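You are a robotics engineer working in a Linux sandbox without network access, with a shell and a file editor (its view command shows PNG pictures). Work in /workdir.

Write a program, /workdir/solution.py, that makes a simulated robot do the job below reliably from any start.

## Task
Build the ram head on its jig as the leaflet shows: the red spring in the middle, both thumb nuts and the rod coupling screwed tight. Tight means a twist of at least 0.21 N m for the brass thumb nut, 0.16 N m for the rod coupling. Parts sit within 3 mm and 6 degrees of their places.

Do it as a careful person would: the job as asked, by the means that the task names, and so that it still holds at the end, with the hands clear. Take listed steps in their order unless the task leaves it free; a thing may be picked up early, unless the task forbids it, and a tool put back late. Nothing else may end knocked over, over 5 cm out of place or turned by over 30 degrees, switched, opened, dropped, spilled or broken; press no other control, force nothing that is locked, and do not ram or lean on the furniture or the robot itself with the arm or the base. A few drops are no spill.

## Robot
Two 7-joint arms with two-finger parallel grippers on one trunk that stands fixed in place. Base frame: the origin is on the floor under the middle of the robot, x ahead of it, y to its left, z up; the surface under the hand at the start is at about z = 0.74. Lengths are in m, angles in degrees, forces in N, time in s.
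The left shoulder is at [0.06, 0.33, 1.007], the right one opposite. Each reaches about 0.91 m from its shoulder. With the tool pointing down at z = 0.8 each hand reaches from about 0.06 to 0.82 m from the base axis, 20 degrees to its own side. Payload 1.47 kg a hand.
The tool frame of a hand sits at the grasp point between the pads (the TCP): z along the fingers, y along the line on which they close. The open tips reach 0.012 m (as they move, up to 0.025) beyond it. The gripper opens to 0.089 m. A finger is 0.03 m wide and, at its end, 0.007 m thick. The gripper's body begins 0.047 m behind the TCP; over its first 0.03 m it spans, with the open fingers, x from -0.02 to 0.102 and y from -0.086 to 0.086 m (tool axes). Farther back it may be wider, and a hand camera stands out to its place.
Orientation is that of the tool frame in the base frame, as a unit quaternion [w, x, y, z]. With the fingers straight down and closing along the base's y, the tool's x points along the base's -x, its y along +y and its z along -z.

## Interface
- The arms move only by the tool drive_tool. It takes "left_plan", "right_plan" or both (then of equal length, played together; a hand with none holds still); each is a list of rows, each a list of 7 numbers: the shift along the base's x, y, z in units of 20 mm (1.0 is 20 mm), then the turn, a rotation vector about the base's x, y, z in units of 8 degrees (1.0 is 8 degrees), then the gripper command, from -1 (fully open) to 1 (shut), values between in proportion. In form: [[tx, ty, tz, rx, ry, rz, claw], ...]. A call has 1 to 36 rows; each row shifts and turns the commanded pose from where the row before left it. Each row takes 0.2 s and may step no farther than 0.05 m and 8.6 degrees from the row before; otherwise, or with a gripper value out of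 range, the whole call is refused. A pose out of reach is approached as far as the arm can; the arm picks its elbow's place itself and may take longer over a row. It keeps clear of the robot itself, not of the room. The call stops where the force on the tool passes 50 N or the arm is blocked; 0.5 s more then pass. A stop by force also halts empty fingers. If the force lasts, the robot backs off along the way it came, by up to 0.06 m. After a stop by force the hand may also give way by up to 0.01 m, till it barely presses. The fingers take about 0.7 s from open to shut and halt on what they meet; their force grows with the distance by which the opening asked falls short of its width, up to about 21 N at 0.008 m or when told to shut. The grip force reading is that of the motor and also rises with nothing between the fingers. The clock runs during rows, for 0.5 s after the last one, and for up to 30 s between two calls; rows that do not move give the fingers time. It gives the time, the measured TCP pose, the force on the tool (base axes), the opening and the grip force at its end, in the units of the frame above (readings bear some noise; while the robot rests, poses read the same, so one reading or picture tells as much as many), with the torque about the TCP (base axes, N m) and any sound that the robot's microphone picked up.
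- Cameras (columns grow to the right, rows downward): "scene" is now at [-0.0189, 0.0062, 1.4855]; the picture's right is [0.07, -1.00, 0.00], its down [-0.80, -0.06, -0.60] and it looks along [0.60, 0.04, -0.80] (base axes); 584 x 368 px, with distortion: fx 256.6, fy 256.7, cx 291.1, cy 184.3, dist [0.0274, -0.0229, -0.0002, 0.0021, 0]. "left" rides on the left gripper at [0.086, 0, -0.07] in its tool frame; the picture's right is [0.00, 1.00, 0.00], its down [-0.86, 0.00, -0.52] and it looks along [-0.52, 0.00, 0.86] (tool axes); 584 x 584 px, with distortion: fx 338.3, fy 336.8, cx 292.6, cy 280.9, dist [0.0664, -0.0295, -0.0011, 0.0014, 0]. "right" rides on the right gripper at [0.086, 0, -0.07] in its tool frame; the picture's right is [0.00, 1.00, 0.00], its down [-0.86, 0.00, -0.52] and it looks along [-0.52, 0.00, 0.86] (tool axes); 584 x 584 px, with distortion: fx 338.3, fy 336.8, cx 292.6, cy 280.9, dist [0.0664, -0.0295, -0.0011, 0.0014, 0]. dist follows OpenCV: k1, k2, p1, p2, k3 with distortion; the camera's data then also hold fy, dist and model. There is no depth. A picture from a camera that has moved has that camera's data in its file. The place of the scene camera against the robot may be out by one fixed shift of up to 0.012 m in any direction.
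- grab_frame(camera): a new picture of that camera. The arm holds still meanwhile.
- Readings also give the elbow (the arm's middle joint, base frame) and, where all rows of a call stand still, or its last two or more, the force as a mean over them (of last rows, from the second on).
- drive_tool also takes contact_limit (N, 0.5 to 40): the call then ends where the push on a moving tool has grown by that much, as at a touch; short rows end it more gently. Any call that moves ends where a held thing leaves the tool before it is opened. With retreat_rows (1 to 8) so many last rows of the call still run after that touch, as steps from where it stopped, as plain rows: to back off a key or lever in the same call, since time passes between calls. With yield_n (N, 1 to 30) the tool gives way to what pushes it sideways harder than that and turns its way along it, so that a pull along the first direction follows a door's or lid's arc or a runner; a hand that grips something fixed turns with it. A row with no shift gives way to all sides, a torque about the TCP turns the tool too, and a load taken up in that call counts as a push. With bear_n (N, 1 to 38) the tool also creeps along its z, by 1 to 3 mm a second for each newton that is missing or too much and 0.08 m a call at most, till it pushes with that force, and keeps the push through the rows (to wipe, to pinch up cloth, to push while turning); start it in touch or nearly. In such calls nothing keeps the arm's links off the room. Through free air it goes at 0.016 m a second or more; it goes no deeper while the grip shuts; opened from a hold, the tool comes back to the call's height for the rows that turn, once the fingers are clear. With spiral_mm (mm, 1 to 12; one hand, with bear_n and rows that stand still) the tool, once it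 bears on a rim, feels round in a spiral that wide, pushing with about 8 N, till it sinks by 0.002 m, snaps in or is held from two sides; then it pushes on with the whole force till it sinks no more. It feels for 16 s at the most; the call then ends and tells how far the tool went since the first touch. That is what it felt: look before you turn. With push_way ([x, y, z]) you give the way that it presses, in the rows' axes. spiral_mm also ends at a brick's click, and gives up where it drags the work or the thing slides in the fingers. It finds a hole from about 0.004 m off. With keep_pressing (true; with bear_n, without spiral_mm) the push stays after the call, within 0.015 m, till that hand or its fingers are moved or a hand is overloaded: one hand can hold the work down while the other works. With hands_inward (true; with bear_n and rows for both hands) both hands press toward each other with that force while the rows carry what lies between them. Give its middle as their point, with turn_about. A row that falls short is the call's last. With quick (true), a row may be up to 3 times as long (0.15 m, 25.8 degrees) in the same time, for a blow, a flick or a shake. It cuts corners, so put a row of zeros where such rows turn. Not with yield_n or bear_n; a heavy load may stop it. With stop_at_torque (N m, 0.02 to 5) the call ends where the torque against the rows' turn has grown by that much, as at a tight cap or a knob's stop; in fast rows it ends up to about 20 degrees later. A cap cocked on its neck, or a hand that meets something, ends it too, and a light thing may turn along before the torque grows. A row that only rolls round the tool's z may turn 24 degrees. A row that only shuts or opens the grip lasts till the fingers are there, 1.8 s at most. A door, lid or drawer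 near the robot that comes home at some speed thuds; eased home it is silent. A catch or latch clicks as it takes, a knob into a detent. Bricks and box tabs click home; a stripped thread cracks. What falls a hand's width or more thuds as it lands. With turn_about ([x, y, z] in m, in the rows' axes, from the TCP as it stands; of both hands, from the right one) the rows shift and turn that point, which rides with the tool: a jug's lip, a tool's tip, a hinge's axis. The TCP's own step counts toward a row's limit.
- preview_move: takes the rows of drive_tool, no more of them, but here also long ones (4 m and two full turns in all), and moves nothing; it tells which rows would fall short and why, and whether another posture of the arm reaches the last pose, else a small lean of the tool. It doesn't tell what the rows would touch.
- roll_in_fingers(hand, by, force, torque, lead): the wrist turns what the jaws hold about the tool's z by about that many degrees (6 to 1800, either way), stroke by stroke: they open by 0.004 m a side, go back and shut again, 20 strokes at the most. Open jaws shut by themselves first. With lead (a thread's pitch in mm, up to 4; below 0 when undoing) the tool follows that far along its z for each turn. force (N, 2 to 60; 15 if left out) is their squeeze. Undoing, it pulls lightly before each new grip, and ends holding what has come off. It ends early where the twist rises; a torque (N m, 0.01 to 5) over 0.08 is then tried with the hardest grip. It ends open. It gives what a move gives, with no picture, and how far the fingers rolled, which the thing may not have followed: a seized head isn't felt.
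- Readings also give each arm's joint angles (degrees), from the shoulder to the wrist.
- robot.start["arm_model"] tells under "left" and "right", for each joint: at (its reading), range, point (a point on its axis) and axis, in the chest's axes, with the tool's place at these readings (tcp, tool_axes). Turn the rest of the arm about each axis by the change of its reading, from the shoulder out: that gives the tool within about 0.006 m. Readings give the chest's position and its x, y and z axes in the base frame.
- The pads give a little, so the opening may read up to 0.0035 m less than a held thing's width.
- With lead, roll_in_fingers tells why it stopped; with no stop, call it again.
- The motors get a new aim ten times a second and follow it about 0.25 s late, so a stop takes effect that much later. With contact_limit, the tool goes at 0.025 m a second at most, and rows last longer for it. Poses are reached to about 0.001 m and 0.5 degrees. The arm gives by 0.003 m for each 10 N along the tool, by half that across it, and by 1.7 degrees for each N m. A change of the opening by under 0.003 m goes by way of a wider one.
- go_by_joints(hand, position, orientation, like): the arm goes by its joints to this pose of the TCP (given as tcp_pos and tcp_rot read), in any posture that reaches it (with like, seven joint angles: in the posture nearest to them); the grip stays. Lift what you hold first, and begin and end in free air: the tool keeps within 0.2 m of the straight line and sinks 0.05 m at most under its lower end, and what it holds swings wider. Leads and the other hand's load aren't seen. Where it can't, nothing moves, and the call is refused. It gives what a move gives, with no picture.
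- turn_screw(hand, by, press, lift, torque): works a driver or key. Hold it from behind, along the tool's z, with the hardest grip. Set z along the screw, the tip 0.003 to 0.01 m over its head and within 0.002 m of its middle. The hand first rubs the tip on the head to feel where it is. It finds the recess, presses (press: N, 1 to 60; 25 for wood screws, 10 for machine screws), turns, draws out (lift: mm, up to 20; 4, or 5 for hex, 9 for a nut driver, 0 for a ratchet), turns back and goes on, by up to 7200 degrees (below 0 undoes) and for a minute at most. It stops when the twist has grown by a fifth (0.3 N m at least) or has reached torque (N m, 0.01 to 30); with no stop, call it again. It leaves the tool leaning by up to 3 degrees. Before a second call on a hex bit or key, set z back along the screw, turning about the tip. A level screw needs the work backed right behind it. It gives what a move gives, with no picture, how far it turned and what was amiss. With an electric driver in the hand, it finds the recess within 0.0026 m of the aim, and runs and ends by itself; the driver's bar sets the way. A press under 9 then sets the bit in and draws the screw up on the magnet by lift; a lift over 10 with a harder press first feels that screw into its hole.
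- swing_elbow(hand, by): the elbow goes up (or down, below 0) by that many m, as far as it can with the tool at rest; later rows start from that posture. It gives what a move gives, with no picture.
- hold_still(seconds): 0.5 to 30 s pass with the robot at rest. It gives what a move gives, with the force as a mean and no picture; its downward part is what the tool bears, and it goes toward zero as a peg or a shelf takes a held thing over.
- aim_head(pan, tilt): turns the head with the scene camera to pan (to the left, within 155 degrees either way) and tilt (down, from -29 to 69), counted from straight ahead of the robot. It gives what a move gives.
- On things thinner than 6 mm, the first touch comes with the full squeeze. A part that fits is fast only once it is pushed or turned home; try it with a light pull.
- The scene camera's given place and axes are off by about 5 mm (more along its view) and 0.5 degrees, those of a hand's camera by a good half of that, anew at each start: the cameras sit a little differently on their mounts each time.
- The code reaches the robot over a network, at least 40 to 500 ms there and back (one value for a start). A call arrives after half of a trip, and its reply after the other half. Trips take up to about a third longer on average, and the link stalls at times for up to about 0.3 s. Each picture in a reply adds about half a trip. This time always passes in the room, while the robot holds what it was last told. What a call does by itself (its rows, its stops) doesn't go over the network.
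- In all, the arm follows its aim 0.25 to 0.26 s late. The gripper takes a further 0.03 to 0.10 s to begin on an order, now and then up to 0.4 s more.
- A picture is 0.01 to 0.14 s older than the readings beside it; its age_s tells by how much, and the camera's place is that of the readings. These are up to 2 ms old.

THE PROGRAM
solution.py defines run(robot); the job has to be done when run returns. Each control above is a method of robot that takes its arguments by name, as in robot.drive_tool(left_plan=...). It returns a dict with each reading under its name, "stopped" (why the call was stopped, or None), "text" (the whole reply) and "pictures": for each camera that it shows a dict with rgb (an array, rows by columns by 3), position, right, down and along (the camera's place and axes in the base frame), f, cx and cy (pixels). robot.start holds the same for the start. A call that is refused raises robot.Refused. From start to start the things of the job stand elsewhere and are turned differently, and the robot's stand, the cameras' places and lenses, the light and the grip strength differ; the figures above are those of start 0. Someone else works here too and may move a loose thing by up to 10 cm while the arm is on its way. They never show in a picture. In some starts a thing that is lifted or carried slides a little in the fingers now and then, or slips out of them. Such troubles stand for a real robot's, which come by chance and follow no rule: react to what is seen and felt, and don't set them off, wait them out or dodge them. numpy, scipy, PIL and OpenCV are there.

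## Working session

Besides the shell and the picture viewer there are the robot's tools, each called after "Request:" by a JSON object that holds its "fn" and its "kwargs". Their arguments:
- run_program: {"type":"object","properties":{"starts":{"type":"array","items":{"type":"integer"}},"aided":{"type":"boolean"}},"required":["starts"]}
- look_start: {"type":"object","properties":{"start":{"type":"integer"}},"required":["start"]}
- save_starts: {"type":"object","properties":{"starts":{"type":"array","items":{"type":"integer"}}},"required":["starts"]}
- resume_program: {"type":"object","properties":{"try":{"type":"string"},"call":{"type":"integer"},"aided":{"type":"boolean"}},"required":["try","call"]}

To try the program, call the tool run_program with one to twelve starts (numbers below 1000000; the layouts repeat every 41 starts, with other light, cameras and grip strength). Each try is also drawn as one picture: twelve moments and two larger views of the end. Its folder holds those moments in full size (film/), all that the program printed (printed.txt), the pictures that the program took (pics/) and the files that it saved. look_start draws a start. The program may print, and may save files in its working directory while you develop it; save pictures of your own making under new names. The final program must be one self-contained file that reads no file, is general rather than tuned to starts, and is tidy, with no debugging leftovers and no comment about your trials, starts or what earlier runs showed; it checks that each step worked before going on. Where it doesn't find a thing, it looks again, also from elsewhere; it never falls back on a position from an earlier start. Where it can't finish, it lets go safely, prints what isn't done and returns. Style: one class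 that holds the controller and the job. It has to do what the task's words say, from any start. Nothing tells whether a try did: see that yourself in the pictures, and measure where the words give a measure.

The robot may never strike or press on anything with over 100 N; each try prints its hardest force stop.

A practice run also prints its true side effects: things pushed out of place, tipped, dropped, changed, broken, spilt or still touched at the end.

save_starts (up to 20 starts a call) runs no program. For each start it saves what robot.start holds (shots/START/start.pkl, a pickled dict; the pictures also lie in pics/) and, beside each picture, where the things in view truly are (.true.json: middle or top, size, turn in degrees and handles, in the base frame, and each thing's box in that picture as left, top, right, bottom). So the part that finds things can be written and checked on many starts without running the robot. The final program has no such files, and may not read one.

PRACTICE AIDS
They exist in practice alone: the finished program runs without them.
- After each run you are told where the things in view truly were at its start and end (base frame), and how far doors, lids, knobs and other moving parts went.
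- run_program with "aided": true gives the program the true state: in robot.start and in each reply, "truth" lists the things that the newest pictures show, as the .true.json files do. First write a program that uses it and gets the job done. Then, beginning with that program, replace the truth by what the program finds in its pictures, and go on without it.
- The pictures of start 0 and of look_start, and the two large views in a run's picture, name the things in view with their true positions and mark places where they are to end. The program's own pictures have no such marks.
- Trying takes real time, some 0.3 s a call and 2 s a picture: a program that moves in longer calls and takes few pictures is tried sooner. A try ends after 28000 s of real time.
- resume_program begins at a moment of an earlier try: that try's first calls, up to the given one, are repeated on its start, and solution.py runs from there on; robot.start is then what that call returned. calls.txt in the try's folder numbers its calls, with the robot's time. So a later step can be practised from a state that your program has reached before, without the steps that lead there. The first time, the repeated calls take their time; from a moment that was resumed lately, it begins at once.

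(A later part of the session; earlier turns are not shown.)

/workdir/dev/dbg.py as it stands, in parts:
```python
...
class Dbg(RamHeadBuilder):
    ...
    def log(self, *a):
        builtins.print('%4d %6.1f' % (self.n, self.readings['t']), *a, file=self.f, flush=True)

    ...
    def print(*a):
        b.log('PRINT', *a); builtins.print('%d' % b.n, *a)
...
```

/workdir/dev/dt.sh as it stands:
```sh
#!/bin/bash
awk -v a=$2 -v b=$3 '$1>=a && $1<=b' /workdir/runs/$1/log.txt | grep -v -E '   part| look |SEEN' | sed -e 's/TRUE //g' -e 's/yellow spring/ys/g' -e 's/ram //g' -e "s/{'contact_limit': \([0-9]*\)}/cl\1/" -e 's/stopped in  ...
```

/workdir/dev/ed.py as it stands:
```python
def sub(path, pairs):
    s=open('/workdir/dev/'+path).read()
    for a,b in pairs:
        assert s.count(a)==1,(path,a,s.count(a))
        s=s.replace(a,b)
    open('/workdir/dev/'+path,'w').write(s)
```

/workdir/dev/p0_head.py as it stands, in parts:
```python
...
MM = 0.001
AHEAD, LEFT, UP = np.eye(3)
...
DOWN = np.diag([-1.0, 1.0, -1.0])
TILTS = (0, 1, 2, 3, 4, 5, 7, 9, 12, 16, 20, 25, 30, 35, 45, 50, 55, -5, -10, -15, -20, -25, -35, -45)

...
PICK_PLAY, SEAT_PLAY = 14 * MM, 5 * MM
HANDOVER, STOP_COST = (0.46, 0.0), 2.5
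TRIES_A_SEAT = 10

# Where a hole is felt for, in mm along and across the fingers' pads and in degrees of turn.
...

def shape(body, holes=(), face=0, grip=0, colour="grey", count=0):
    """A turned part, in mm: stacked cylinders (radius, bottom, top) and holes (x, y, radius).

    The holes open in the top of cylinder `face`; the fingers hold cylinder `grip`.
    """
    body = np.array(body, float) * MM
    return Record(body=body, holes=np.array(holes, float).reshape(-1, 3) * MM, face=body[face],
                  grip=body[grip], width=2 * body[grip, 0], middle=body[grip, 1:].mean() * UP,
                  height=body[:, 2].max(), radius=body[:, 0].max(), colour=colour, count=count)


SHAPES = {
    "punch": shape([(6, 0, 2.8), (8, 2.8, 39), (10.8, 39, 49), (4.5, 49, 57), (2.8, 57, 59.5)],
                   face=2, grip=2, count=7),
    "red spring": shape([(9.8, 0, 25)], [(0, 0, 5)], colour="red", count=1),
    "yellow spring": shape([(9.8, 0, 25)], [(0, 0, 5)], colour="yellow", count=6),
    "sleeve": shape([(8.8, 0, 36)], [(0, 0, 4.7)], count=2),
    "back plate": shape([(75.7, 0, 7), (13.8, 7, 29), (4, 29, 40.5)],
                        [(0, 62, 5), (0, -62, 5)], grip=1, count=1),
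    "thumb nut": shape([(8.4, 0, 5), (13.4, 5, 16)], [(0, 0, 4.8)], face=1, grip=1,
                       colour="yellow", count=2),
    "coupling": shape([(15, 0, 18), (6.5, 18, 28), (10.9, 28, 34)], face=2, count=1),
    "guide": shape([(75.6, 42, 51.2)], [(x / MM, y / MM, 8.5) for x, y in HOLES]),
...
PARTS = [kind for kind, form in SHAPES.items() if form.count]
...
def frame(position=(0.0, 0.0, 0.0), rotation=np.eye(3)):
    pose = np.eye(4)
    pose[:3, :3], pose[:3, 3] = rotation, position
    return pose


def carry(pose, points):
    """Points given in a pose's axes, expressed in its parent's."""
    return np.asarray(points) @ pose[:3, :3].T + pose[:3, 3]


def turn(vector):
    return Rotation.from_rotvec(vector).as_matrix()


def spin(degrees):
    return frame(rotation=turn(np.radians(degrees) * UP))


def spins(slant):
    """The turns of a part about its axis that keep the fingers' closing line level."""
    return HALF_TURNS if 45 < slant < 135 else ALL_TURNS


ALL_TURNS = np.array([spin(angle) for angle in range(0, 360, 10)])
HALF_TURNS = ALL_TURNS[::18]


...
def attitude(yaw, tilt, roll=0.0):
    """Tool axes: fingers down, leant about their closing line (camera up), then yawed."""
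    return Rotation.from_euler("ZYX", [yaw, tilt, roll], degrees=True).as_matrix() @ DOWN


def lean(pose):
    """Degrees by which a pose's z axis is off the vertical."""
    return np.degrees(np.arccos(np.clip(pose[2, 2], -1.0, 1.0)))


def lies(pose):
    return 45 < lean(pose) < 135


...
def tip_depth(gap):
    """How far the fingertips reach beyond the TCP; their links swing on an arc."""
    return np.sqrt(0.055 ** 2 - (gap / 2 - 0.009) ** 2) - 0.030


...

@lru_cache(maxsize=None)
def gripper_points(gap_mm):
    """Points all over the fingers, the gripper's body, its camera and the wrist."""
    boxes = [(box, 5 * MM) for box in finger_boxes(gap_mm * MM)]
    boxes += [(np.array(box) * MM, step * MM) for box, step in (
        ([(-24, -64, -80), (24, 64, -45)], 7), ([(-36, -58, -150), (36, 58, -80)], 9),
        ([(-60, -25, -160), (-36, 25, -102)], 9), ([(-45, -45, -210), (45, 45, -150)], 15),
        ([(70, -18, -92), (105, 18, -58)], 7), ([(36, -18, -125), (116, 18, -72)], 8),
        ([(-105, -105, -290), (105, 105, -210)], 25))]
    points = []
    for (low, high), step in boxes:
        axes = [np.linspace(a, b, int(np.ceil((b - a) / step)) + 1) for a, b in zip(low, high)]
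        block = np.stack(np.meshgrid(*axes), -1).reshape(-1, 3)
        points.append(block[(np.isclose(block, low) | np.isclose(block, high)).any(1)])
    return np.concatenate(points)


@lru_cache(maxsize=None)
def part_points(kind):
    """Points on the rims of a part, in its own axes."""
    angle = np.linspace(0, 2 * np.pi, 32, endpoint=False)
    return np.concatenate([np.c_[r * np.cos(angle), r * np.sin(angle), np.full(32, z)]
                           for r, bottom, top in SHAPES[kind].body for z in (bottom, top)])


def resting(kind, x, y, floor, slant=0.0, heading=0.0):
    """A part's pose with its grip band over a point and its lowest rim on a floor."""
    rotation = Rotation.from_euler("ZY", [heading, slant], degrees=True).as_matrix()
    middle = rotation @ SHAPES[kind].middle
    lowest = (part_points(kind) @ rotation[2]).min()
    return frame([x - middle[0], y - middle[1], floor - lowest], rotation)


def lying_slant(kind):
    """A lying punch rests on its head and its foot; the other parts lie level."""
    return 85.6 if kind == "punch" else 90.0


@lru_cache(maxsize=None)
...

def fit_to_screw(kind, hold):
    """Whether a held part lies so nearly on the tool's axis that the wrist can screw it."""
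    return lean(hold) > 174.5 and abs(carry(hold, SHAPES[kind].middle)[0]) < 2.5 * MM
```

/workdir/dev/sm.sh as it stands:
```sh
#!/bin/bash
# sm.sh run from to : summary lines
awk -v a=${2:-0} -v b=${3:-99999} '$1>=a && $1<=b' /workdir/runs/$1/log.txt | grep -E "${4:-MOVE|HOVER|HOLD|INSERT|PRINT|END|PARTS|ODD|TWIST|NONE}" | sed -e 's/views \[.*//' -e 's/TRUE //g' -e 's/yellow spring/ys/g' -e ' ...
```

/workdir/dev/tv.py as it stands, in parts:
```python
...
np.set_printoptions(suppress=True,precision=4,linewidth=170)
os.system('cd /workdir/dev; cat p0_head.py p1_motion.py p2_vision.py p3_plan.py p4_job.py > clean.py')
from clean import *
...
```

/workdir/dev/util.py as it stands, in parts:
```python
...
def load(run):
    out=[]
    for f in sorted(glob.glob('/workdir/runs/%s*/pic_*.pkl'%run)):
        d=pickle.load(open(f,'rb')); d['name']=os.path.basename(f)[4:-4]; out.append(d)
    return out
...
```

```bash
cd /workdir/dev; grep -n "fell short" ../runs/011_start2/log.txt | head -12; python3 - <<'E'
import re
for run in ('011_start2','011_start4','011_start14'):
  L=open('/workdir/runs/%s/log.txt'%run).read().splitlines()
  for hand in ('right','left'):
    print(run,hand); k=0
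    for l in L:
        if ' . drive '+hand in l:
            m=re.search(r"\[([^\]]*)\] \[([^\]]*)\].*J (\[[^\]]*\]) E (\[[^\]]*\])",l)
            if k%28==0: print(l[:12],re.sub(' +',' ',m.group(1)),'|',re.sub(' +',' ',m.group(2)),m.group(3),m.group(4))
            k+=1
E
```

```text
530: 464  998.8 PRINT Setback: the right arm fell short of its goal
549: 476 1017.1 PRINT Setback: the right arm fell short of its goal
624: 543 1162.4 PRINT Setback: the right arm fell short of its goal
644: 556 1182.4 PRINT Setback: the right arm fell short of its goal
655: 560 1186.1 PRINT Setback: the right arm fell short of its goal
729: 627 1319.6 PRINT Setback: the right arm fell short of its goal
749: 640 1340.8 PRINT Setback: the right arm fell short of its goal
845: 721 1510.3 PRINT Setback: the right arm fell short of its goal
011_start2 right
   2    9.4   0.4822 -0.4709 0.9931 | -180. 12.1 -0.2 [8, -16, -26, 130, -4, 52, -16] [ 0.03 -0.36  1.3 ]
 243  466.7   0.5898 -0.0129 0.774  | -248.8 -34.8 0.6 [-137, -50, 148, 87, 65, 70, 53] [ 0.26 -0.18  1.16]
 353  772.8  0.5196 0.0394 0.806  | -89.9 51.1 0.2 [37, 30, -11, 114, 88, 48, -133] [ 0.22 -0.22  1.24]
 469 1008.5  0.4597 0.0027 0.7841 | -259.6 9. -0.2 [163, -69, -100, 106, -74, 84, 165] [ 0.34 -0.36  1.1 ]
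 556 1182.4  0.6024 0.0219 0.9377 | -233.7 1. -0.  [176, -70, -89, 64, -73, 100, 115] [ 0.34 -0.3   1.11]
 649 1354.6   0.4601 -0.05 0.994  | -180. 12.1 0.  [140, -61, -70, 114, -68, 92, 81] [ 0.29 -0.45  1.16]
 803 1692.1   0.8031 -0.1402 0.7736 | -170.2 15.8 -0.3 [170, -83, -110, 48, -79, 66, 27] [ 0.36 -0.34  1.02]
 941 2232.9  0.4607 0.0002 0.8339 | -139.7 -0.4 0.1 [155, -86, -82, 109, -83, 96, 44] [ 0.35 -0.4   1.04]
011_start2 left
   1    3.8  0.3298 0.4499 1.049  | 90. -0.2 0.  [41, -55, -40, 133, -32, 94, -78] [-0.08  0.5   1.21]
  89  179.1  0.65 0.4252 0.804  | 180.3 11.9 -0.1 [-17, 30, 8, 110, -4, 29, -7] [0.24 0.38 1.24]
 162  318.6  0.7299 0.1075 0.8741 | 140. 4.7 -0.1 [-3, 59, 44, 55, -37, 73, -8] [0.33 0.31 1.12]
 210  386.6  0.6407 0.1285 0.9711 | 180.2 34.7 -0.2 [-98, -21, 116, 118, 12, 20, 16] [0.12 0.21 1.27]
 304  645.0   0.4139 -0.1156 0.8402 | 225. 0.3 0.1 [-76, -50, 113, 99, 51, 66, 66] [0.05 0.09 1.18]
 384  829.5   0.5377 -0.1168 0.7717 | 140.2 1.9 -0.4 [-111, -55, 142, 78, 36, 57, -15] [0.19 0.1  1.14]
 424  900.7   0.6453 -0.0789 0.8882 | 140.2 4.2 -0.2 [-128, -60, 139, 48, 36, 77, -17] [0.25 0.14 1.12]
 516 1104.8  0.4591 0.0003 0.8353 | 130.1 0. -0.5 [-103, -24, 140, 115, 20, 48, -24] [0.13 0.19 1.26]
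 613 1289.8  0.6891 0.0337 0.8346 | 150.2 1.6 -0.2 [-138, -58, 148, 58, 28, 69, -16] [0.28 0.17 1.13]
 755 1558.7  0.7189 0.2579 0.9717 | 179.9 35.1 -0.  [-129, -25, 133, 107, 31, 22, -14] [0.19 0.23 1.26]
 815 1721.3  0.4581 0.0007 0.8365 | 140. 4.7 -0.1 [-112, -18, 150, 121, 14, 39, -10] [0.14 0.21 1.27]
 849 1891.1  0.7098 0.0087 0.8647 | -12.1 -3.3 -1.  [-142, -66, 145, 38, 32, 79, -175] [0.3  0.18 1.09]
 902 2143.8  0.7095 0.1324 0.8644 | 24.5 -0.4 -0.7 [-134, -64, 118, 60, 53, 81, -160] [0.28 0.16 1.11]
 949 2250.6   0.4585 -0.0004 0.8364 | 139.9 3. 0.1 [-73, -57, 98, 114, 64, 68, -41] [0.04 0.07 1.16]
 983 2421.6  0.7107 0.07 0.886  | -11.9 -2.7 -0.8 [-151, -52, 166, 54, 12, 72, -175] [0.3  0.21 1.15]
011_start4 right
   2    8.9   0.4775 -0.4698 0.9923 | -180.1 11.9 -0.  [28, -21, -44, 131, -14, 53, -8] [ 0.01 -0.4   1.3 ]
  89  171.2   0.7023 -0.082 0.9229 | -99.7 1. -0.1 [3, 57, 43, 48, -34, 84, -47] [ 0.32 -0.28  1.14]
 187  379.8   0.6774 -0.1175 0.8676 | -130.2 24.8 0.1 [-3, 31, 22, 103, 6, 28, -40] [ 0.25 -0.32  1.23]
 229  437.1   0.7024 -0.0798 0.8358 | -260.3 0.3 -0.1 [23, 54, -4, 58, 3, 68, 100] [ 0.31 -0.23  1.14]
 269  490.2   0.6367 -0.0425 0.8975 | -279.1 -0. -0.3 [29, 38, -4, 75, 2, 67, 124] [ 0.26 -0.22  1.21]
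 311  544.5   0.6736 -0.3277 0.843  | -249.9 -0.2 0.1 [6, 35, -7, 89, 5, 56, 67] [ 0.27 -0.32  1.21]
 355  625.6   0.6672 -0.2873 0.7855 | -160.1 0.2 -0.2 [0, 39, 5, 93, -4, 48, -14] [ 0.28 -0.32  1.2 ]
 417  886.2   0.7877 -0.3219 0.8854 | -210.1 4.8 -0.2 [3, 62, -5, 36, 2, 78, 30] [ 0.34 -0.32  1.1 ]
 462 1112.5   0.6596 -0.0796 0.9105 | -160.3 -0.2 -0.3 [23, 39, -1, 70, 1, 70, 2] [ 0.27 -0.24  1.2 ]
011_start4 left
   1    3.4  0.3294 0.4485 1.0498 | 90.2 -0. 0.2 [22, -45, -31, 134, -22, 86, -90] [-0.09  0.42  1.24]
 143  292.9  0.7424 0.1331 0.7969 | 189.9 3. 0.3 [1, 63, 31, 54, -32, 67, 39] [0.34 0.3  1.1 ]
 383  674.9   0.6548 -0.0782 0.9121 | 169.9 29.9 0.2 [3, 46, 49, 83, -65, 50, 63] [0.3  0.28 1.18]
011_start14 right
   2    8.9   0.4801 -0.4691 0.9946 | -179.9 12. -0.1 [28, -20, -44, 130, -13, 54, -9] [ 0.02 -0.39  1.29]
  89  162.1   0.6506 -0.0293 0.923  | -29.7 0.1 -0.1 [-2, 56, 58, 60, -44, 84, -104] [ 0.32 -0.29  1.15]
 230  420.8  0.5565 0.0819 0.7892 | -268.7 0.1 -0.1 [-104, -64, 121, 77, 55, 70, 102] [ 0.17 -0.07  1.11]
 268  505.4   0.6347 -0.0638 0.875  | -140.3 3.9 0.1 [-113, -54, 115, 83, 53, 72, -43] [ 0.2  -0.12  1.16]
 308  561.7   0.6513 -0.0296 0.8507 | -139.8 -0.1 -0.3 [-120, -63, 117, 67, 54, 79, -37] [ 0.24 -0.12  1.12]
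 348  617.0  0.5896 0.006 0.8385 | -149.9 -0.1 0.1 [-106, -58, 116, 82, 53, 73, -25] [ 0.18 -0.09  1.14]
 390  671.1   0.518 -0.377 0.8832 | -119.7 0.3 0.  [-108, -27, 97, 125, 33, 56, -91] [ 0.15 -0.21  1.27]
 432  767.8   0.7267 -0.0229 0.8072 | -130.3 11.7 -0.1 [-133, -68, 130, 57, 57, 66, -48] [ 0.28 -0.15  1.09]
 524  927.7   0.6555 -0.3312 0.7905 | -180. -0.1 0.1 [-138, -52, 126, 93, 48, 60, -28] [ 0.28 -0.2   1.16]
 557 1124.8   0.6106 -0.0923 0.8656 | -217.7 -0.4 0.  [-108, -58, 107, 88, 57, 77, 30] [ 0.19 -0.1   1.15]
 594 1328.2  0.6095 0.0324 0.8672 | -197. 0.1 -0.2 [-110, -66, 108, 68, 61, 84, 24] [ 0.2  -0.09  1.11]
 639 1540.0   0.5353 -0.0698 0.9872 | -151.4 29.9 -0.1 [-57, -28, 80, 127, 51, 36, -36] [ 0.03 -0.19  1.27]
011_start14 left
   1    3.5  0.3309 0.4497 1.0514 | 90. 0.2 0.  [22, -45, -31, 134, -21, 86, -90] [-0.09  0.42  1.25]
 143  246.4  0.6528 0.1793 0.7988 | 230.1 0. 0.3 [-123, -58, 119, 88, 54, 66, 35] [0.24 0.14 1.14]
 185  333.3  0.5547 0.0806 0.834  | 269.1 -5.3 0.4 [-98, -51, 108, 106, 60, 66, 78] [0.14 0.1  1.18]
 520  920.7  0.3299 0.4506 1.0521 | 89.8 -0. -0.3 [-150, 49, 144, 134, -26, 89, -85] [-0.09  0.45  1.23]
```

```bash
cd /workdir; python3 - <<'E'
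import pickle
s=pickle.load(open('shots/0/start.pkl','rb'))
import pprint
pprint.pprint(s['arm_model'],width=200)
E
```

```text
{'left': {'at': [73.36, -41.1, -39.69, 119.71, -24.92, 93.76, -140.35],
          'axis': [[0.0, 0.0, -1.0], [0.9581, 0.2863, 0.0], [0.1882, -0.6299, -0.7535], [0.5996, 0.6814, -0.4198], [-0.7689, 0.636, -0.0659], [0.6373, 0.7706, 0.0007], [-0.0007, -0.0003, 1.0]],
          'point': [[0.06, 0.33, 0.0], [0.06, 0.33, 0.0], [0.0049, 0.5146, 0.2208], [0.0457, 0.495, 0.2473], [0.3263, 0.3053, 0.3401], [0.3263, 0.3053, 0.3401], [0.3849, 0.2568, 0.2431]],
          'range': [[-175.0, 175.0], [-116.0, 118.0], [-175.0, 175.0], [-3.0, 181.0], [-175.0, 175.0], [-95.0, 178.0], [-175.0, 175.0]],
          'slides': [False, False, False, False, False, False, False],
          'tcp': [0.385, 0.2569, 0.0933],
          'tool_axes': [[-1.0, -0.0009, -0.0007], [-0.0009, 1.0, 0.0003], [0.0007, 0.0003, -1.0]]},
 'right': {'at': [35.71, -8.65, 4.54, 106.03, 0.69, 82.59, -139.91],
           'axis': [[0.0, 0.0, 1.0], [-0.5837, 0.812, 0.0], [-0.1221, -0.0878, 0.9886], [-0.6454, 0.7638, -0.0119], [0.7584, 0.6389, -0.1289], [-0.6443, 0.7648, 0.0], [0.0, 0.0001, -1.0]],
           'point': [[0.06, -0.33, 0.0], [0.06, -0.33, 0.0], [0.0242, -0.3557, 0.2897], [0.0638, -0.3221, 0.2975], [0.3306, -0.0962, 0.3303], [0.3306, -0.0962, 0.3303], [0.3887, -0.0472, 0.2333]],
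           'range': [[-175.0, 175.0], [-116.0, 118.0], [-175.0, 175.0], [-3.0, 181.0], [-175.0, 175.0], [-95.0, 178.0], [-175.0, 175.0]],
           'slides': [False, False, False, False, False, False, False],
           'tcp': [0.3887, -0.0472, 0.0835],
           'tool_axes': [[-1.0, -0.0004, 0.0], [-0.0004, 1.0, 0.0001], [0.0, 0.0001, -1.0]]}}
```

```bash
cd /workdir/dev; for r in 011_start0 011_start2; do for n in $(grep "slipped" ../runs/$r/log.txt | awk '{print $1}'); do echo "== $r $n"; sh sm.sh $r $((n-12)) $n MOVE | tail -1; sh dt.sh $r $((n-2)) $n 150; sh sm.sh $r $n $((n+60)) ODD | head -3;  done; done; cat ../runs/011_start0/calls.txt | sed -n 495,500p | cut -c1-200
```

```text
== 011_start0 88
 81 180.8 MOVE punch #1 right SEAT cost 0.0 from [0.378 0.168 0.798] yaw 0 tilt 0 to [ 0.651 -0.03 0.82 ] yaw -30 tilt 0 across 0 depth 12.0 (0s, real 337)
 86 190.6 . drive right 1 cl6 [0.3773 0.1684 0.7977] [0. 0.1 0. ] gap 0.0354 F [0.0 -0.8 -0.5] J [-88 -44 136 96 36 55 -144] E [ 0.08 -0.1 1.19] 
 87 192.0 . drive right 1 [0.3773 0.1683 0.7981] [0. 0.1 0.1] gap 0.0217 F [-0.5 -0.3 -0.4] J [-88 -44 136 96 36 55 -144] E [ 0.08 -0.1 1.19] 
 88 194.0 . drive right 5 [0.3784 0.1686 0.8836] [0. 0. 0.1] gap 0.0 F [0.2 -0.5 0.0] J [-85 -38 131 92 31 64 -141] E [ 0.08 -0.12 1.22] 
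 88 194.0 PRINT Setback: the part slipped out of the fingers
 127 255.9 ODD punch [0.3804 0.1604 0.7486] lean 86 score 0.56
== 011_start0 228
 220 447.9 MOVE punch #6 left stop cost 5.0 from [0.375 0.106 0.776] yaw 84 tilt -45 to [0.424 0.023 0.798] yaw 80 tilt 41 across 9 depth 0.0 (20s, real 794)
 226 476.4 . drive left 1 cl6 [0.3754 0.1063 0.7775] [ 85.6 -44.3 -0.6] gap 0.0358 F [0.1 -0.4 0.1] J [3 44 55 115 -56 93 -5] E [0.28 0.27 1.2 ] 
 227 477.7 . drive left 1 [0.3752 0.1064 0.7776] [ 85.6 -44.3 -0.6] gap 0.0221 F [-1.0 -0.1 0.0] J [3 44 55 115 -56 93 -6] E [0.28 0.27 1.2 ] 
 228 479.6 . drive left 5 [0.3762 0.1051 0.8744] [ 85.6 -44.2 -0.6] gap 0.0132 F [0.0 0.7 0.6] J [-4 33 65 114 -48 100 -13] E [0.24 0.29 1.24] 
 228 479.6 PRINT Setback: the part slipped out of the fingers
 270 550.0 ODD punch [0.3847 0.1705 0.7486] lean 86 score 0.63
== 011_start0 280
 270 550.0 MOVE punch #6 left stop cost 5.4 from [0.385 0.115 0.776] yaw 90 tilt -45 to [0.424 0.023 0.798] yaw 80 tilt 41 across 9 depth 0.0 (17s, real 1017)
 278 598.2 . drive left 1 [0.3847 0.1141 0.7766] [ 90. -44.4 -0.5] gap 0.0215 F [0.3 -0.8 0.2] J [-104 -32 151 117 -16 68 -34] E [0.13 0.15 1.23] 
 279 600.5 . drive left 6 [0.3835 0.1148 0.8767] [ 90. -44.2 -0.5] foot [-225.4 200.7 107.7] gap 0.0215 F [-0.9 0.1 -0.3] J [-100 -20 147 116 -19 81 -
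 280 604.2 . drive left 12 [0.4242 0.0222 0.8775] [80.1 41.2 -0.3] gap 0.0 F [0.1 0.1 0.0] J [-116 -6 142 134 64 49 -121] E [0.12 0.27 1.29] STOP 12 (
 280 604.2 PRINT Setback: the part slipped out of the fingers
 322 673.3 ODD punch [0.4152 0.0442 0.7486] lean 86 score 0.58
== 011_start0 458
 449 966.4 MOVE ys #11 right SEAT cost 0.1 from [ 0.619 -0.168 0.775] yaw -170 tilt 0 to [ 0.568 -0.03 0.837] yaw -140 tilt 0 across 0 depth 3.5 (1s, real 1771)
 456 979.7 . drive right 1 [ 0.6192 -0.1686 0.7758] [-170.2 -0.1 -0.1] gap 0.0195 F [0.8 -0.1 -0.3] J [-110 -77 99 95 77 80 -33] E [ 0.21 -0.07 1.07] 
 457 981.8 . drive right 5 [ 0.6205 -0.1668 0.86 ] [-170.1 -0.1 -0.1] foot [ 11.5 -136.7 84.2] gap 0.0195 F [-0.2 -0.2 -0.5] J [-110 -71 92 92 71 87 -
 458 983.9 . drive right 6 [ 0.5598 -0.0548 0.8881] [-144.8 0.2 0.4] gap 0.0002 F [-0.2 1.3 -0.5] J [-94 -68 90 95 68 88 -44] E [ 0.14 -0.06 1.12] STO
 458 983.9 PRINT Setback: the part slipped out of the fingers
 497 1044.3 ODD ys [ 0.6308 -0.1479 0.7506] lean 90 score 0.95
== 011_start2 108
 101 197.9 MOVE punch #2 left SEAT cost 0.5 from [0.573 0.033 0.8 ] yaw 140 tilt 5 to [0.73 0.107 0.822] yaw 140 tilt 5 across 0 depth 8.5 (1s, real 401)
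 106 206.5 . drive left 1 cl6 [0.5739 0.0329 0.8006] [140. 5. -0.4] gap 0.0356 F [-0.8 -0.9 -0.1] J [12 34 20 103 -16 41 0] E [0.26 0.27 1.22] 
 107 207.6 . drive left 1 [0.574 0.0325 0.8009] [140. 5. -0.4] gap 0.022 F [0.5 0.3 -0.3] J [12 34 20 103 -16 41 0] E [0.26 0.27 1.22] 
 108 209.4 . drive left 5 [0.5741 0.0324 0.8833] [139.9 4.8 0.1] gap 0.0 F [0.2 0.7 -0.7] J [10 27 23 99 -12 52 -3] E [0.23 0.28 1.25] 
 108 209.4 PRINT Setback: the part slipped out of the fingers
 150 266.1 ODD punch [0.6487 0.2214 0.7476] lean 86 score 0.58
 150 266.1 ODD punch [0.5722 0.0334 0.7476] lean 86 score 0.58
== 011_start2 195
 188 356.6 MOVE punch #4 left SEAT cost 0.0 from [0.561 0.106 0.797] yaw 210 tilt 0 to [0.669 0.07 0.819] yaw 210 tilt 0 across 0 depth 12.0 (0s, real 674)
 193 364.2 . drive left 2 cl6 [0.56 0.1064 0.7963] [209.9 0.3 -0.1] gap 0.0355 F [0.3 -0.3 0.8] J [-13 35 41 108 -31 48 75] E [0.26 0.34 1.22] 
 194 365.4 . drive left 1 [0.56 0.1063 0.7967] [209.9 0.3 -0.1] gap 0.0215 F [-0.2 0.2 0.8] J [-13 35 41 108 -31 48 75] E [0.26 0.34 1.22] 
 195 367.9 . drive left 4 [0.5613 0.1063 0.8682] [209.9 0.4 -0. ] gap 0.0001 F [0.2 -0.5 -0.4] J [-17 29 47 106 -25 56 71] E [0.24 0.34 1.25] STOP 4 (
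 195 367.9 PRINT Setback: the part slipped out of the fingers
 237 423.1 ODD punch [0.5724 0.0328 0.7476] lean 86 score 0.63
 237 423.1 ODD punch [0.6488 0.2218 0.7476] lean 86 score 0.61
 237 423.1 ODD punch [0.5556 0.1143 0.7476] lean 86 score 0.57
495 1043.0 s drive_tool
496 1044.3 s hold_still
497 1044.7 s grab_frame
498 1080.0 s drive_tool
499 1081.4 s hold_still
500 1081.8 s grab_frame
```

```bash
cd /workdir; cp -r dev dev_bak011; cd dev; cat > e1.py <<'E'
from ed import sub
sub('p0_head.py',[
("TILTS = (0, 1, 2, 3, 4, 5, 7, 9, 12, 16, 20, 25, 30, 35, 45, 50, 55, -5, -10, -15, -20, -25, -35, -45)",
 "TILTS = (0, 1, 2, 3, 4, 5, 7, 9, 12, 16, 20, 25, 30, 35, 45, 50, 55, -5, -10, -15, -20, -25, -30, -35)\n"
 "PARKED_JOINTS, SHOULDER_WOUND = [22, -45, -31, 134, -22, 86, -90], 120"),
("TRIES_A_SEAT = 10\n","PATIENCE = 36\n"),
('''def shape(body, holes=(), face=0, grip=0, colour="grey", count=0):
    """A turned part, in mm: stacked cylinders (radius, bottom, top) and holes (x, y, radius).

    The holes open in the top of cylinder `face`; the fingers hold cylinder `grip`.
    """''','''def shape(body, holes=(), face=0, grip=0, colour="grey", count=0, fallen=(90,), rock=0):
    """A turned part, in mm: stacked cylinders (radius, bottom, top) and holes (x, y, radius).

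    The holes open in the top of cylinder `face`; the fingers hold cylinder `grip`. When it has
    fallen it rests at one of some slants; let go at the slant `rock`, it rocks onto its foot.
    """'''),
("radius=body[:, 0].max(), colour=colour, count=count)","radius=body[:, 0].max(), colour=colour, count=count,\n                  fallen=fallen, rock=rock)"),
("face=2, grip=2, count=7)","face=2, grip=2, count=7, fallen=(85.6,))"),
('colour="red", count=1)','colour="red", count=1, rock=15)'),
('colour="yellow", count=6)','colour="yellow", count=6, rock=15)'),
('[(0, 0, 4.7)], count=2)','[(0, 0, 4.7)], count=2, rock=5)'),
('grip=1, count=1),','grip=1, count=1, fallen=()),'),
('colour="yellow", count=2)','colour="yellow", count=2, fallen=(90, 180, 45), rock=15)'),
('(10.9, 28, 34)], face=2, count=1)','(10.9, 28, 34)], face=2, count=1,\n                      fallen=(90, 180), rock=20)'),
('''def spins(slant):
    """The turns of a part about its axis that keep the fingers' closing line level."""
    return HALF_TURNS if 45 < slant < 135 else ALL_TURNS


ALL_TURNS = np.array([spin(angle) for angle in range(0, 360, 10)])
HALF_TURNS = ALL_TURNS[::18]
''','''TURNS = np.array([spin(angle) for angle in range(0, 360, 10)])
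'''),
('''    return 45 < lean(pose) < 135
''','''    return 30 < lean(pose) < 150


def stands(pose):
    return lean(pose) <= 30
'''),
])
s=open('p0_head.py').read()
a=s.index('def lying_slant'); b=s.index('def fit_to_screw')
s=s[:a]+'''@lru_cache(maxsize=None)
def grips(kind, slant, goal):
    """The ways to take a part at one slant and to set it down at another, cheapest first.

    A good grip is upright, well inside the pads, long on the part and clear of the floor.
    A part that is only to be laid elsewhere may also be taken by its ends, or with less play.
    """
    form = SHAPES[kind]
    ways = [(0, PICK_PLAY)] if slant == goal else [(0, PICK_PLAY), (180, PICK_PLAY)]
    if min(slant, goal) > 30 and max(slant, goal) < 150:
        ways = itertools.product((0, 90, 180, 270), (PICK_PLAY, PICK_PLAY / 2))
    ledge = max((top for radius, _, top in form.body if 2 * radius > form.width), default=0.0)
    found = []
    for (yaw, play), tilt in itertools.product(ways, TILTS):
        width, middle, band = form.width, form.middle, np.arange(*form.grip[1:], 0.5 * MM)[:, None] * UP
        if yaw % 180:
            width, middle = form.height, form.height / 2 * UP
            band = middle + np.arange(-form.body[-1, 0], form.body[-1, 0], 0.5 * MM)[:, None] * AHEAD
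        rotation = attitude(yaw, tilt).T @ turn(np.radians(slant) * LEFT)
        tilts = np.array([tilt, tilt + (goal - slant) * np.cos(np.radians(yaw))])
        if not min(TILTS) - 1.5 < tilts[1] < max(TILTS) + 1.5:
            continue
        tip, ups = tip_depth(width), np.array([attitude(0, angle)[2] for angle in tilts]).T
        toes = (np.array([(15 * MM, 0, tip), (-15 * MM, 0, tip)]) @ ups).min(0)
        for across, depth in itertools.product((0, 5, -5, 9, -9), (12, 8.5, 6.5, 5, 3.5, 2, 0)):
            hold = frame([across * MM, 0, tip - depth * MM] - rotation @ middle, rotation)
            x, _, z = carry(hold, band).T
            length = 0.5 * ((abs(x) < 14 * MM) & (z < tip)).sum()
            toe = ((toes - (carry(hold, part_points(kind)) @ ups).min(0)).min() - ledge) / MM
            cost = (0.07 * abs(tilts).mean() + 0.06 * abs(across) + 0.04 * abs(depth + len(band) / 4 - 17)
                    + 0.2 * max(min(len(band) / 2 - 2, 13) - length, 0) + 0.5 * max(3.9 - toe, 0)
                    + 1.0 * (width != form.width) + 1.5 * (play < PICK_PLAY))
            if length >= 4 and toe >= 2:
                found.append(Record(cost=cost, hold=hold, width=width, play=play))
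    return sorted(found, key=lambda grip: grip.cost)


'''+s[b:]
open('p0_head.py','w').write(s)
E
python3 e1.py; cat > b1.py <<'E'
from rl import *
for kind in PARTS:
  f=SHAPES[kind]
  for slant,goal in [(0,0)]+[(round(s),f.rock if s<150 else 100) for s in f.fallen]+[(round(s),round(s)) for s in f.fallen]:
    T=time.time(); g=grips(kind,slant,goal)
    print(kind,slant,goal,len(g),'%.1fs'%(time.time()-T))
    if slant!=goal:
      for q in g[:5]:
        p=resting(kind,0,0,0,slant)@inv(q.hold); p2=resting(kind,0,0,0,goal)@inv(q.hold)
        mid=carry(q.hold,f.middle)*1000
        band=np.arange(*f.grip[1:],0.5*MM)[:,None]*UP; x,_,z=carry(q.hold,band).T; tip=tip_depth(q.width)
        toe=[carry(t,[(.015,0,tip),(-.015,0,tip)])[:,2].min()*1000 for t in (p,p2)]
        print('    cost %.1f tilt %.0f -> %.0f across %.0f depth %.1f len %.1f toe'%(q.cost,np.degrees(np.arcsin(p[2,0])),np.degrees(np.arcsin(p2[2,0])),mid[0],tip*1000-mid[2],0.5*((abs(x)<.014)&(z<tip)).sum()),np.round(toe,1))
E
python3 b1.py
```

```text
punch 0 0 840 0.1s
punch 86 0 31 0.0s
    cost 3.7 tilt -30 -> 56 across 5 depth 2.0 len 9.0 toe [ 4.4 26.3]
    cost 3.8 tilt -35 -> 51 across 5 depth 2.0 len 8.5 toe [ 3.7 27.2]
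    cost 3.9 tilt -30 -> 56 across 9 depth 5.0 len 10.5 toe [ 3.8 21.3]
    cost 3.9 tilt 50 -> -36 across -9 depth 3.5 len 9.5 toe [ 4.3 27.1]
    cost 3.9 tilt 55 -> -31 across -9 depth 3.5 len 9.5 toe [ 4.2 28.6]
punch 86 86 2782 0.6s
red spring 0 0 511 0.1s
red spring 90 15 12 0.0s
    cost 3.4 tilt -25 -> 50 across 0 depth 0.0 len 12.0 toe [3.5 3.1]
    cost 3.7 tilt 55 -> -20 across -9 depth 3.5 len 13.0 toe [2.9 3.1]
    cost 3.7 tilt 55 -> -20 across -9 depth 2.0 len 11.0 toe [3.7 4.5]
    cost 3.8 tilt -20 -> 55 across -5 depth 0.0 len 12.0 toe [3.  6.4]
    cost 3.8 tilt -20 -> 55 across 0 depth 0.0 len 12.0 toe [4.7 2.3]
red spring 90 90 2764 0.5s
yellow spring 0 0 511 0.1s
yellow spring 90 15 12 0.0s
    cost 3.4 tilt -25 -> 50 across 0 depth 0.0 len 12.0 toe [3.5 3.1]
    cost 3.7 tilt 55 -> -20 across -9 depth 3.5 len 13.0 toe [2.9 3.1]
    cost 3.7 tilt 55 -> -20 across -9 depth 2.0 len 11.0 toe [3.7 4.5]
    cost 3.8 tilt -20 -> 55 across -5 depth 0.0 len 12.0 toe [3.  6.4]
    cost 3.8 tilt -20 -> 55 across 0 depth 0.0 len 12.0 toe [4.7 2.3]
yellow spring 90 90 2764 0.5s
sleeve 0 0 737 0.1s
sleeve 90 5 6 0.0s
    cost 4.2 tilt -35 -> 50 across 5 depth 0.0 len 10.5 toe [3.1 3.4]
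    cost 4.5 tilt 55 -> -30 across -9 depth 0.0 len 8.5 toe [3.9 6.7]
    cost 4.6 tilt 55 -> -30 across -9 depth 2.0 len 11.0 toe [2.7 5. ]
    cost 4.6 tilt 50 -> -35 across -9 depth 2.0 len 10.5 toe [2.9 3.3]
    cost 4.7 tilt 50 -> -35 across -9 depth 0.0 len 7.5 toe [4.2 4.9]
sleeve 90 90 2268 0.5s
back plate 0 0 426 0.1s
thumb nut 0 0 388 0.1s
thumb nut 90 15 20 0.0s
    cost 3.7 tilt -25 -> 50 across -5 depth 2.0 len 10.0 toe [3.1 3.4]
    cost 3.8 tilt 55 -> -20 across -5 depth 2.0 len 7.5 toe [4.1 3.6]
    cost 3.8 tilt -20 -> 55 across -5 depth 2.0 len 11.0 toe [4.7 3. ]
    cost 3.8 tilt -20 -> 55 across -9 depth 2.0 len 10.5 toe [3.3 6.3]
    cost 4.1 tilt 55 -> -20 across -5 depth 3.5 len 9.5 toe [3.2 2.2]
thumb nut 180 100 0 0.0s
thumb nut 45 15 505 0.1s
    cost 1.3 tilt 16 -> -14 across 0 depth 5.0 len 11.0 toe [4.4 3.8]
    cost 1.4 tilt 12 -> -18 across 0 depth 3.5 len 9.5 toe [6.8 4.4]
    cost 1.4 tilt 16 -> -14 across 0 depth 3.5 len 9.5 toe [5.9 5.3]
    cost 1.4 tilt 20 -> -10 across 0 depth 3.5 len 9.0 toe [4.9 6.3]
    cost 1.4 tilt -15 -> 15 across 0 depth 3.5 len 9.5 toe [6.1 5.1]
thumb nut 90 90 4276 0.5s
thumb nut 180 180 106 0.1s
thumb nut 45 45 3978 0.6s
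coupling 0 0 298 0.1s
coupling 90 20 64 0.0s
    cost 2.9 tilt 55 -> -15 across -5 depth 3.5 len 13.0 toe [4.8 5. ]
    cost 3.0 tilt -15 -> 55 across -5 depth 2.0 len 16.5 toe [7.9 4.2]
    cost 3.0 tilt -20 -> 50 across -5 depth 2.0 len 14.5 toe [6.3 4.6]
    cost 3.0 tilt -25 -> 45 across -5 depth 2.0 len 13.5 toe [4.7 5.1]
    cost 3.0 tilt 55 -> -15 across -5 depth 5.0 len 15.0 toe [3.9 3.6]
coupling 180 100 114 0.0s
    cost 2.9 tilt 55 -> -25 across 0 depth 6.5 len 18.0 toe [9.  4.1]
    cost 2.9 tilt 50 -> -30 across 0 depth 5.0 len 17.0 toe [10.3  4.5]
    cost 2.9 tilt 55 -> -25 across 0 depth 5.0 len 18.0 toe [9.8 5.5]
    cost 3.0 tilt 45 -> -35 across 0 depth 3.5 len 14.0 toe [11.9  4.9]
    cost 3.0 tilt 50 -> -30 across 0 depth 3.5 len 14.5 toe [11.3  5.8]
coupling 90 90 4972 0.7s
coupling 180 180 830 0.1s
```

```bash
cd /workdir/dev; cat > e2.py <<'E'
s=open('p0_head.py').read()
a=s.index('@lru_cache(maxsize=None)\ndef grips'); b=s.index('def fit_to_screw')
s=s[:a]+'''def pad_places(kind, slant, yaw, tilts, places):
    """Grips at some places on the pads (across and depth, in mm), with a yaw against the part.

    A good grip is upright, well inside the pads, long on the part and, at both of the tool's
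    tilts, clear of the floor. A yaw of 90 degrees takes a lying part by its ends.
    """
    form = SHAPES[kind]
    width, middle, band = form.width, form.middle, np.arange(*form.grip[1:], 0.5 * MM)[:, None] * UP
    if yaw % 180:
        width, middle = form.height, form.height / 2 * UP
        band = middle + np.arange(-form.body[-1, 0], form.body[-1, 0], 0.5 * MM)[:, None] * AHEAD
    rotation = attitude(yaw, tilts[0]).T @ turn(np.radians(slant) * LEFT)
    tip, ups = tip_depth(width), np.array([attitude(0, tilt)[2] for tilt in tilts]).T
    ledge = max((top for radius, _, top in form.body if 2 * radius > form.width), default=0.0)
    toes = (np.array([(15 * MM, 0, tip), (-15 * MM, 0, tip)]) @ ups).min(0) - ledge
    found = []
    for across, depth in places:
        hold = frame([across * MM, 0, tip - depth * MM] - rotation @ middle, rotation)
        x, _, z = carry(hold, band).T
        length = 0.5 * ((abs(x) < 14 * MM) & (z < tip)).sum()
        toe = (toes - (carry(hold, part_points(kind)) @ ups).min(0)).min() / MM
        cost = (0.07 * np.abs(tilts).mean() + 0.06 * abs(across) + 0.04 * abs(depth + len(band) / 4 - 17)
                + 0.2 * max(min(len(band) / 2 - 2, 13) - length, 0) + 0.5 * max(3.9 - toe, 0) + (yaw % 180 > 0))
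        if length >= 4 and toe >= 2:
            found.append(Record(cost=cost, hold=hold, width=width, play=PICK_PLAY))
    return sorted(found, key=lambda grip: grip.cost)


@lru_cache(maxsize=None)
def grips(kind, slant, goal):
    """The ways to take a part at one slant and to set it down at another, cheapest first."""
    coarse = list(itertools.product((0, 5, -5, 9, -9), (12, 8.5, 6.5, 5, 3.5, 2, 0, -2)))
    fine = list(itertools.product(range(-14, 15), range(-5, 9)))
    left_lying = 30 < min(slant, goal) and max(slant, goal) < 150
    found = []
    for yaw, tilt in itertools.product((0, 90, 180, 270) if left_lying else (0, 180), TILTS):
        tilts = tilt, tilt + (goal - slant) * np.cos(np.radians(yaw))
        if not min(TILTS) - 1.5 < tilts[1] < max(TILTS) + 1.5:
            continue
        if left_lying:
            roomy = pad_places(kind, slant, yaw, tilts, coarse if tilt % 5 == 0 else [])
            found += roomy + [Record(**{**vars(g), "cost": g.cost + 1.5, "play": PICK_PLAY / 2}) for g in roomy]
        elif slant != goal:
            found += pad_places(kind, slant, yaw, tilts, fine)[:2]
        elif yaw == 0:
            found += pad_places(kind, slant, yaw, tilts, coarse)
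    return sorted(found, key=lambda grip: grip.cost)


'''+s[b:]
open('p0_head.py','w').write(s)
E
python3 e2.py; sed -i 's/else 100/else 105/' b1.py; python3 b1.py | grep -v "^yellow" 
```

```text
punch 0 0 840 0.1s
punch 86 0 8 0.2s
    cost 3.6 tilt -30 -> 56 across 4 depth 2.0 len 9.0 toe [ 3.9 27.1]
    cost 3.7 tilt -30 -> 56 across 5 depth 2.0 len 9.0 toe [ 4.4 26.3]
    cost 3.8 tilt -35 -> 51 across 6 depth 2.0 len 8.5 toe [ 4.3 26.4]
    cost 3.8 tilt -35 -> 51 across 5 depth 2.0 len 8.5 toe [ 3.7 27.2]
    cost 3.9 tilt 50 -> -36 across -9 depth 4.0 len 10.0 toe [ 4.  26.7]
punch 86 86 1460 0.3s
red spring 0 0 622 0.1s
red spring 90 15 14 0.2s
    cost 3.1 tilt -20 -> 55 across -2 depth 0.0 len 12.0 toe [4. 4.]
    cost 3.3 tilt -20 -> 55 across -2 depth 1.0 len 15.0 toe [3.  3.4]
    cost 3.4 tilt -25 -> 50 across 0 depth 0.0 len 12.0 toe [3.5 3.1]
    cost 3.5 tilt -25 -> 50 across 0 depth 1.0 len 14.5 toe [2.6 2.5]
    cost 3.6 tilt -35 -> 40 across 3 depth -1.0 len 10.5 toe [3.7 3.8]
red spring 90 90 1780 0.3s
    cost 3.1 tilt -20 -> 55 across -2 depth 0.0 len 12.0 toe [4. 4.]
    cost 3.3 tilt -20 -> 55 across -2 depth 1.0 len 15.0 toe [3.  3.4]
    cost 3.4 tilt -25 -> 50 across 0 depth 0.0 len 12.0 toe [3.5 3.1]
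    cost 3.5 tilt -25 -> 50 across 0 depth 1.0 len 14.5 toe [2.6 2.5]
    cost 3.6 tilt -35 -> 40 across 3 depth -1.0 len 10.5 toe [3.7 3.8]
sleeve 0 0 855 0.1s
sleeve 90 5 8 0.1s
    cost 3.6 tilt -30 -> 55 across 0 depth -2.0 len 12.0 toe [3.  7.6]
    cost 3.7 tilt -30 -> 55 across 1 depth -1.0 len 13.0 toe [2.7 6.2]
    cost 3.8 tilt -35 -> 50 across 0 depth -4.0 len 10.5 toe [3.5 9.8]
    cost 3.9 tilt -35 -> 50 across 0 depth -3.0 len 12.0 toe [2.7 9.1]
    cost 4.3 tilt 50 -> -35 across -5 depth -3.0 len 10.5 toe [3.1 9.7]
sleeve 90 90 1484 0.2s
back plate 0 0 531 0.1s
thumb nut 0 0 388 0.1s
thumb nut 90 15 14 0.2s
    cost 3.4 tilt -20 -> 55 across -6 depth 2.0 len 11.0 toe [4.3 3.8]
    cost 3.4 tilt -20 -> 55 across -7 depth 2.0 len 11.0 toe [4.  4.6]
    cost 3.6 tilt -25 -> 50 across -5 depth 1.0 len 7.5 toe [4. 4.]
    cost 3.7 tilt -25 -> 50 across -5 depth 2.0 len 10.0 toe [3.1 3.4]
    cost 3.8 tilt 55 -> -20 across -5 depth 2.0 len 7.5 toe [4.1 3.6]
thumb nut 180 105 6 0.2s
    cost 4.5 tilt 55 -> -20 across -13 depth 0.0 len 6.0 toe [3.9 4.8]
    cost 4.5 tilt 55 -> -20 across -14 depth 0.0 len 6.0 toe [4.7 4.4]
    cost 4.9 tilt 50 -> -25 across -12 depth -1.0 len 4.0 toe [3.8 3.9]
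    cost 4.9 tilt 50 -> -25 across -12 depth 0.0 len 6.0 toe [3.2 3. ]
    cost 5.2 tilt 45 -> -30 across -10 depth -1.0 len 4.5 toe [2.7 2.7]
thumb nut 45 15 74 1.1s
    cost 1.3 tilt 16 -> -14 across 0 depth 5.0 len 11.0 toe [4.4 3.8]
    cost 1.4 tilt 16 -> -14 across 0 depth 4.0 len 10.0 toe [5.4 4.8]
    cost 1.4 tilt 20 -> -10 across 0 depth 4.0 len 9.5 toe [4.5 5.8]
    cost 1.4 tilt -15 -> 15 across 0 depth 4.0 len 10.0 toe [5.6 4.6]
    cost 1.4 tilt -20 -> 10 across 0 depth 4.0 len 9.5 toe [4.5 5.8]
thumb nut 90 90 2732 0.2s
thumb nut 180 180 111 0.1s
thumb nut 45 45 2486 0.2s
coupling 0 0 398 0.1s
coupling 90 20 18 0.3s
    cost 2.9 tilt 45 -> -25 across -2 depth 3.0 len 13.0 toe [3.7 3.7]
    cost 2.9 tilt 55 -> -15 across -5 depth 4.0 len 13.5 toe [4.5 4.5]
    cost 2.9 tilt -25 -> 45 across -4 depth 2.0 len 13.5 toe [5.2 4.4]
    cost 2.9 tilt 50 -> -20 across -3 depth 3.0 len 12.5 toe [3.9 4.6]
    cost 2.9 tilt -20 -> 50 across -4 depth 2.0 len 14.5 toe [6.6 3.9]
coupling 180 105 14 0.2s
    cost 2.6 tilt 55 -> -20 across 0 depth 8.0 len 18.0 toe [8.1 4.4]
    cost 2.7 tilt 50 -> -25 across 0 depth 7.0 len 18.0 toe [9.  4.3]
    cost 2.7 tilt 55 -> -20 across 0 depth 7.0 len 18.0 toe [8.7 5.3]
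    cost 2.7 tilt 45 -> -30 across 0 depth 6.0 len 17.5 toe [10.2  4.3]
    cost 2.7 tilt 50 -> -25 across 0 depth 6.0 len 18.0 toe [9.7 5.2]
coupling 90 90 3368 0.2s
coupling 180 180 948 0.1s
```

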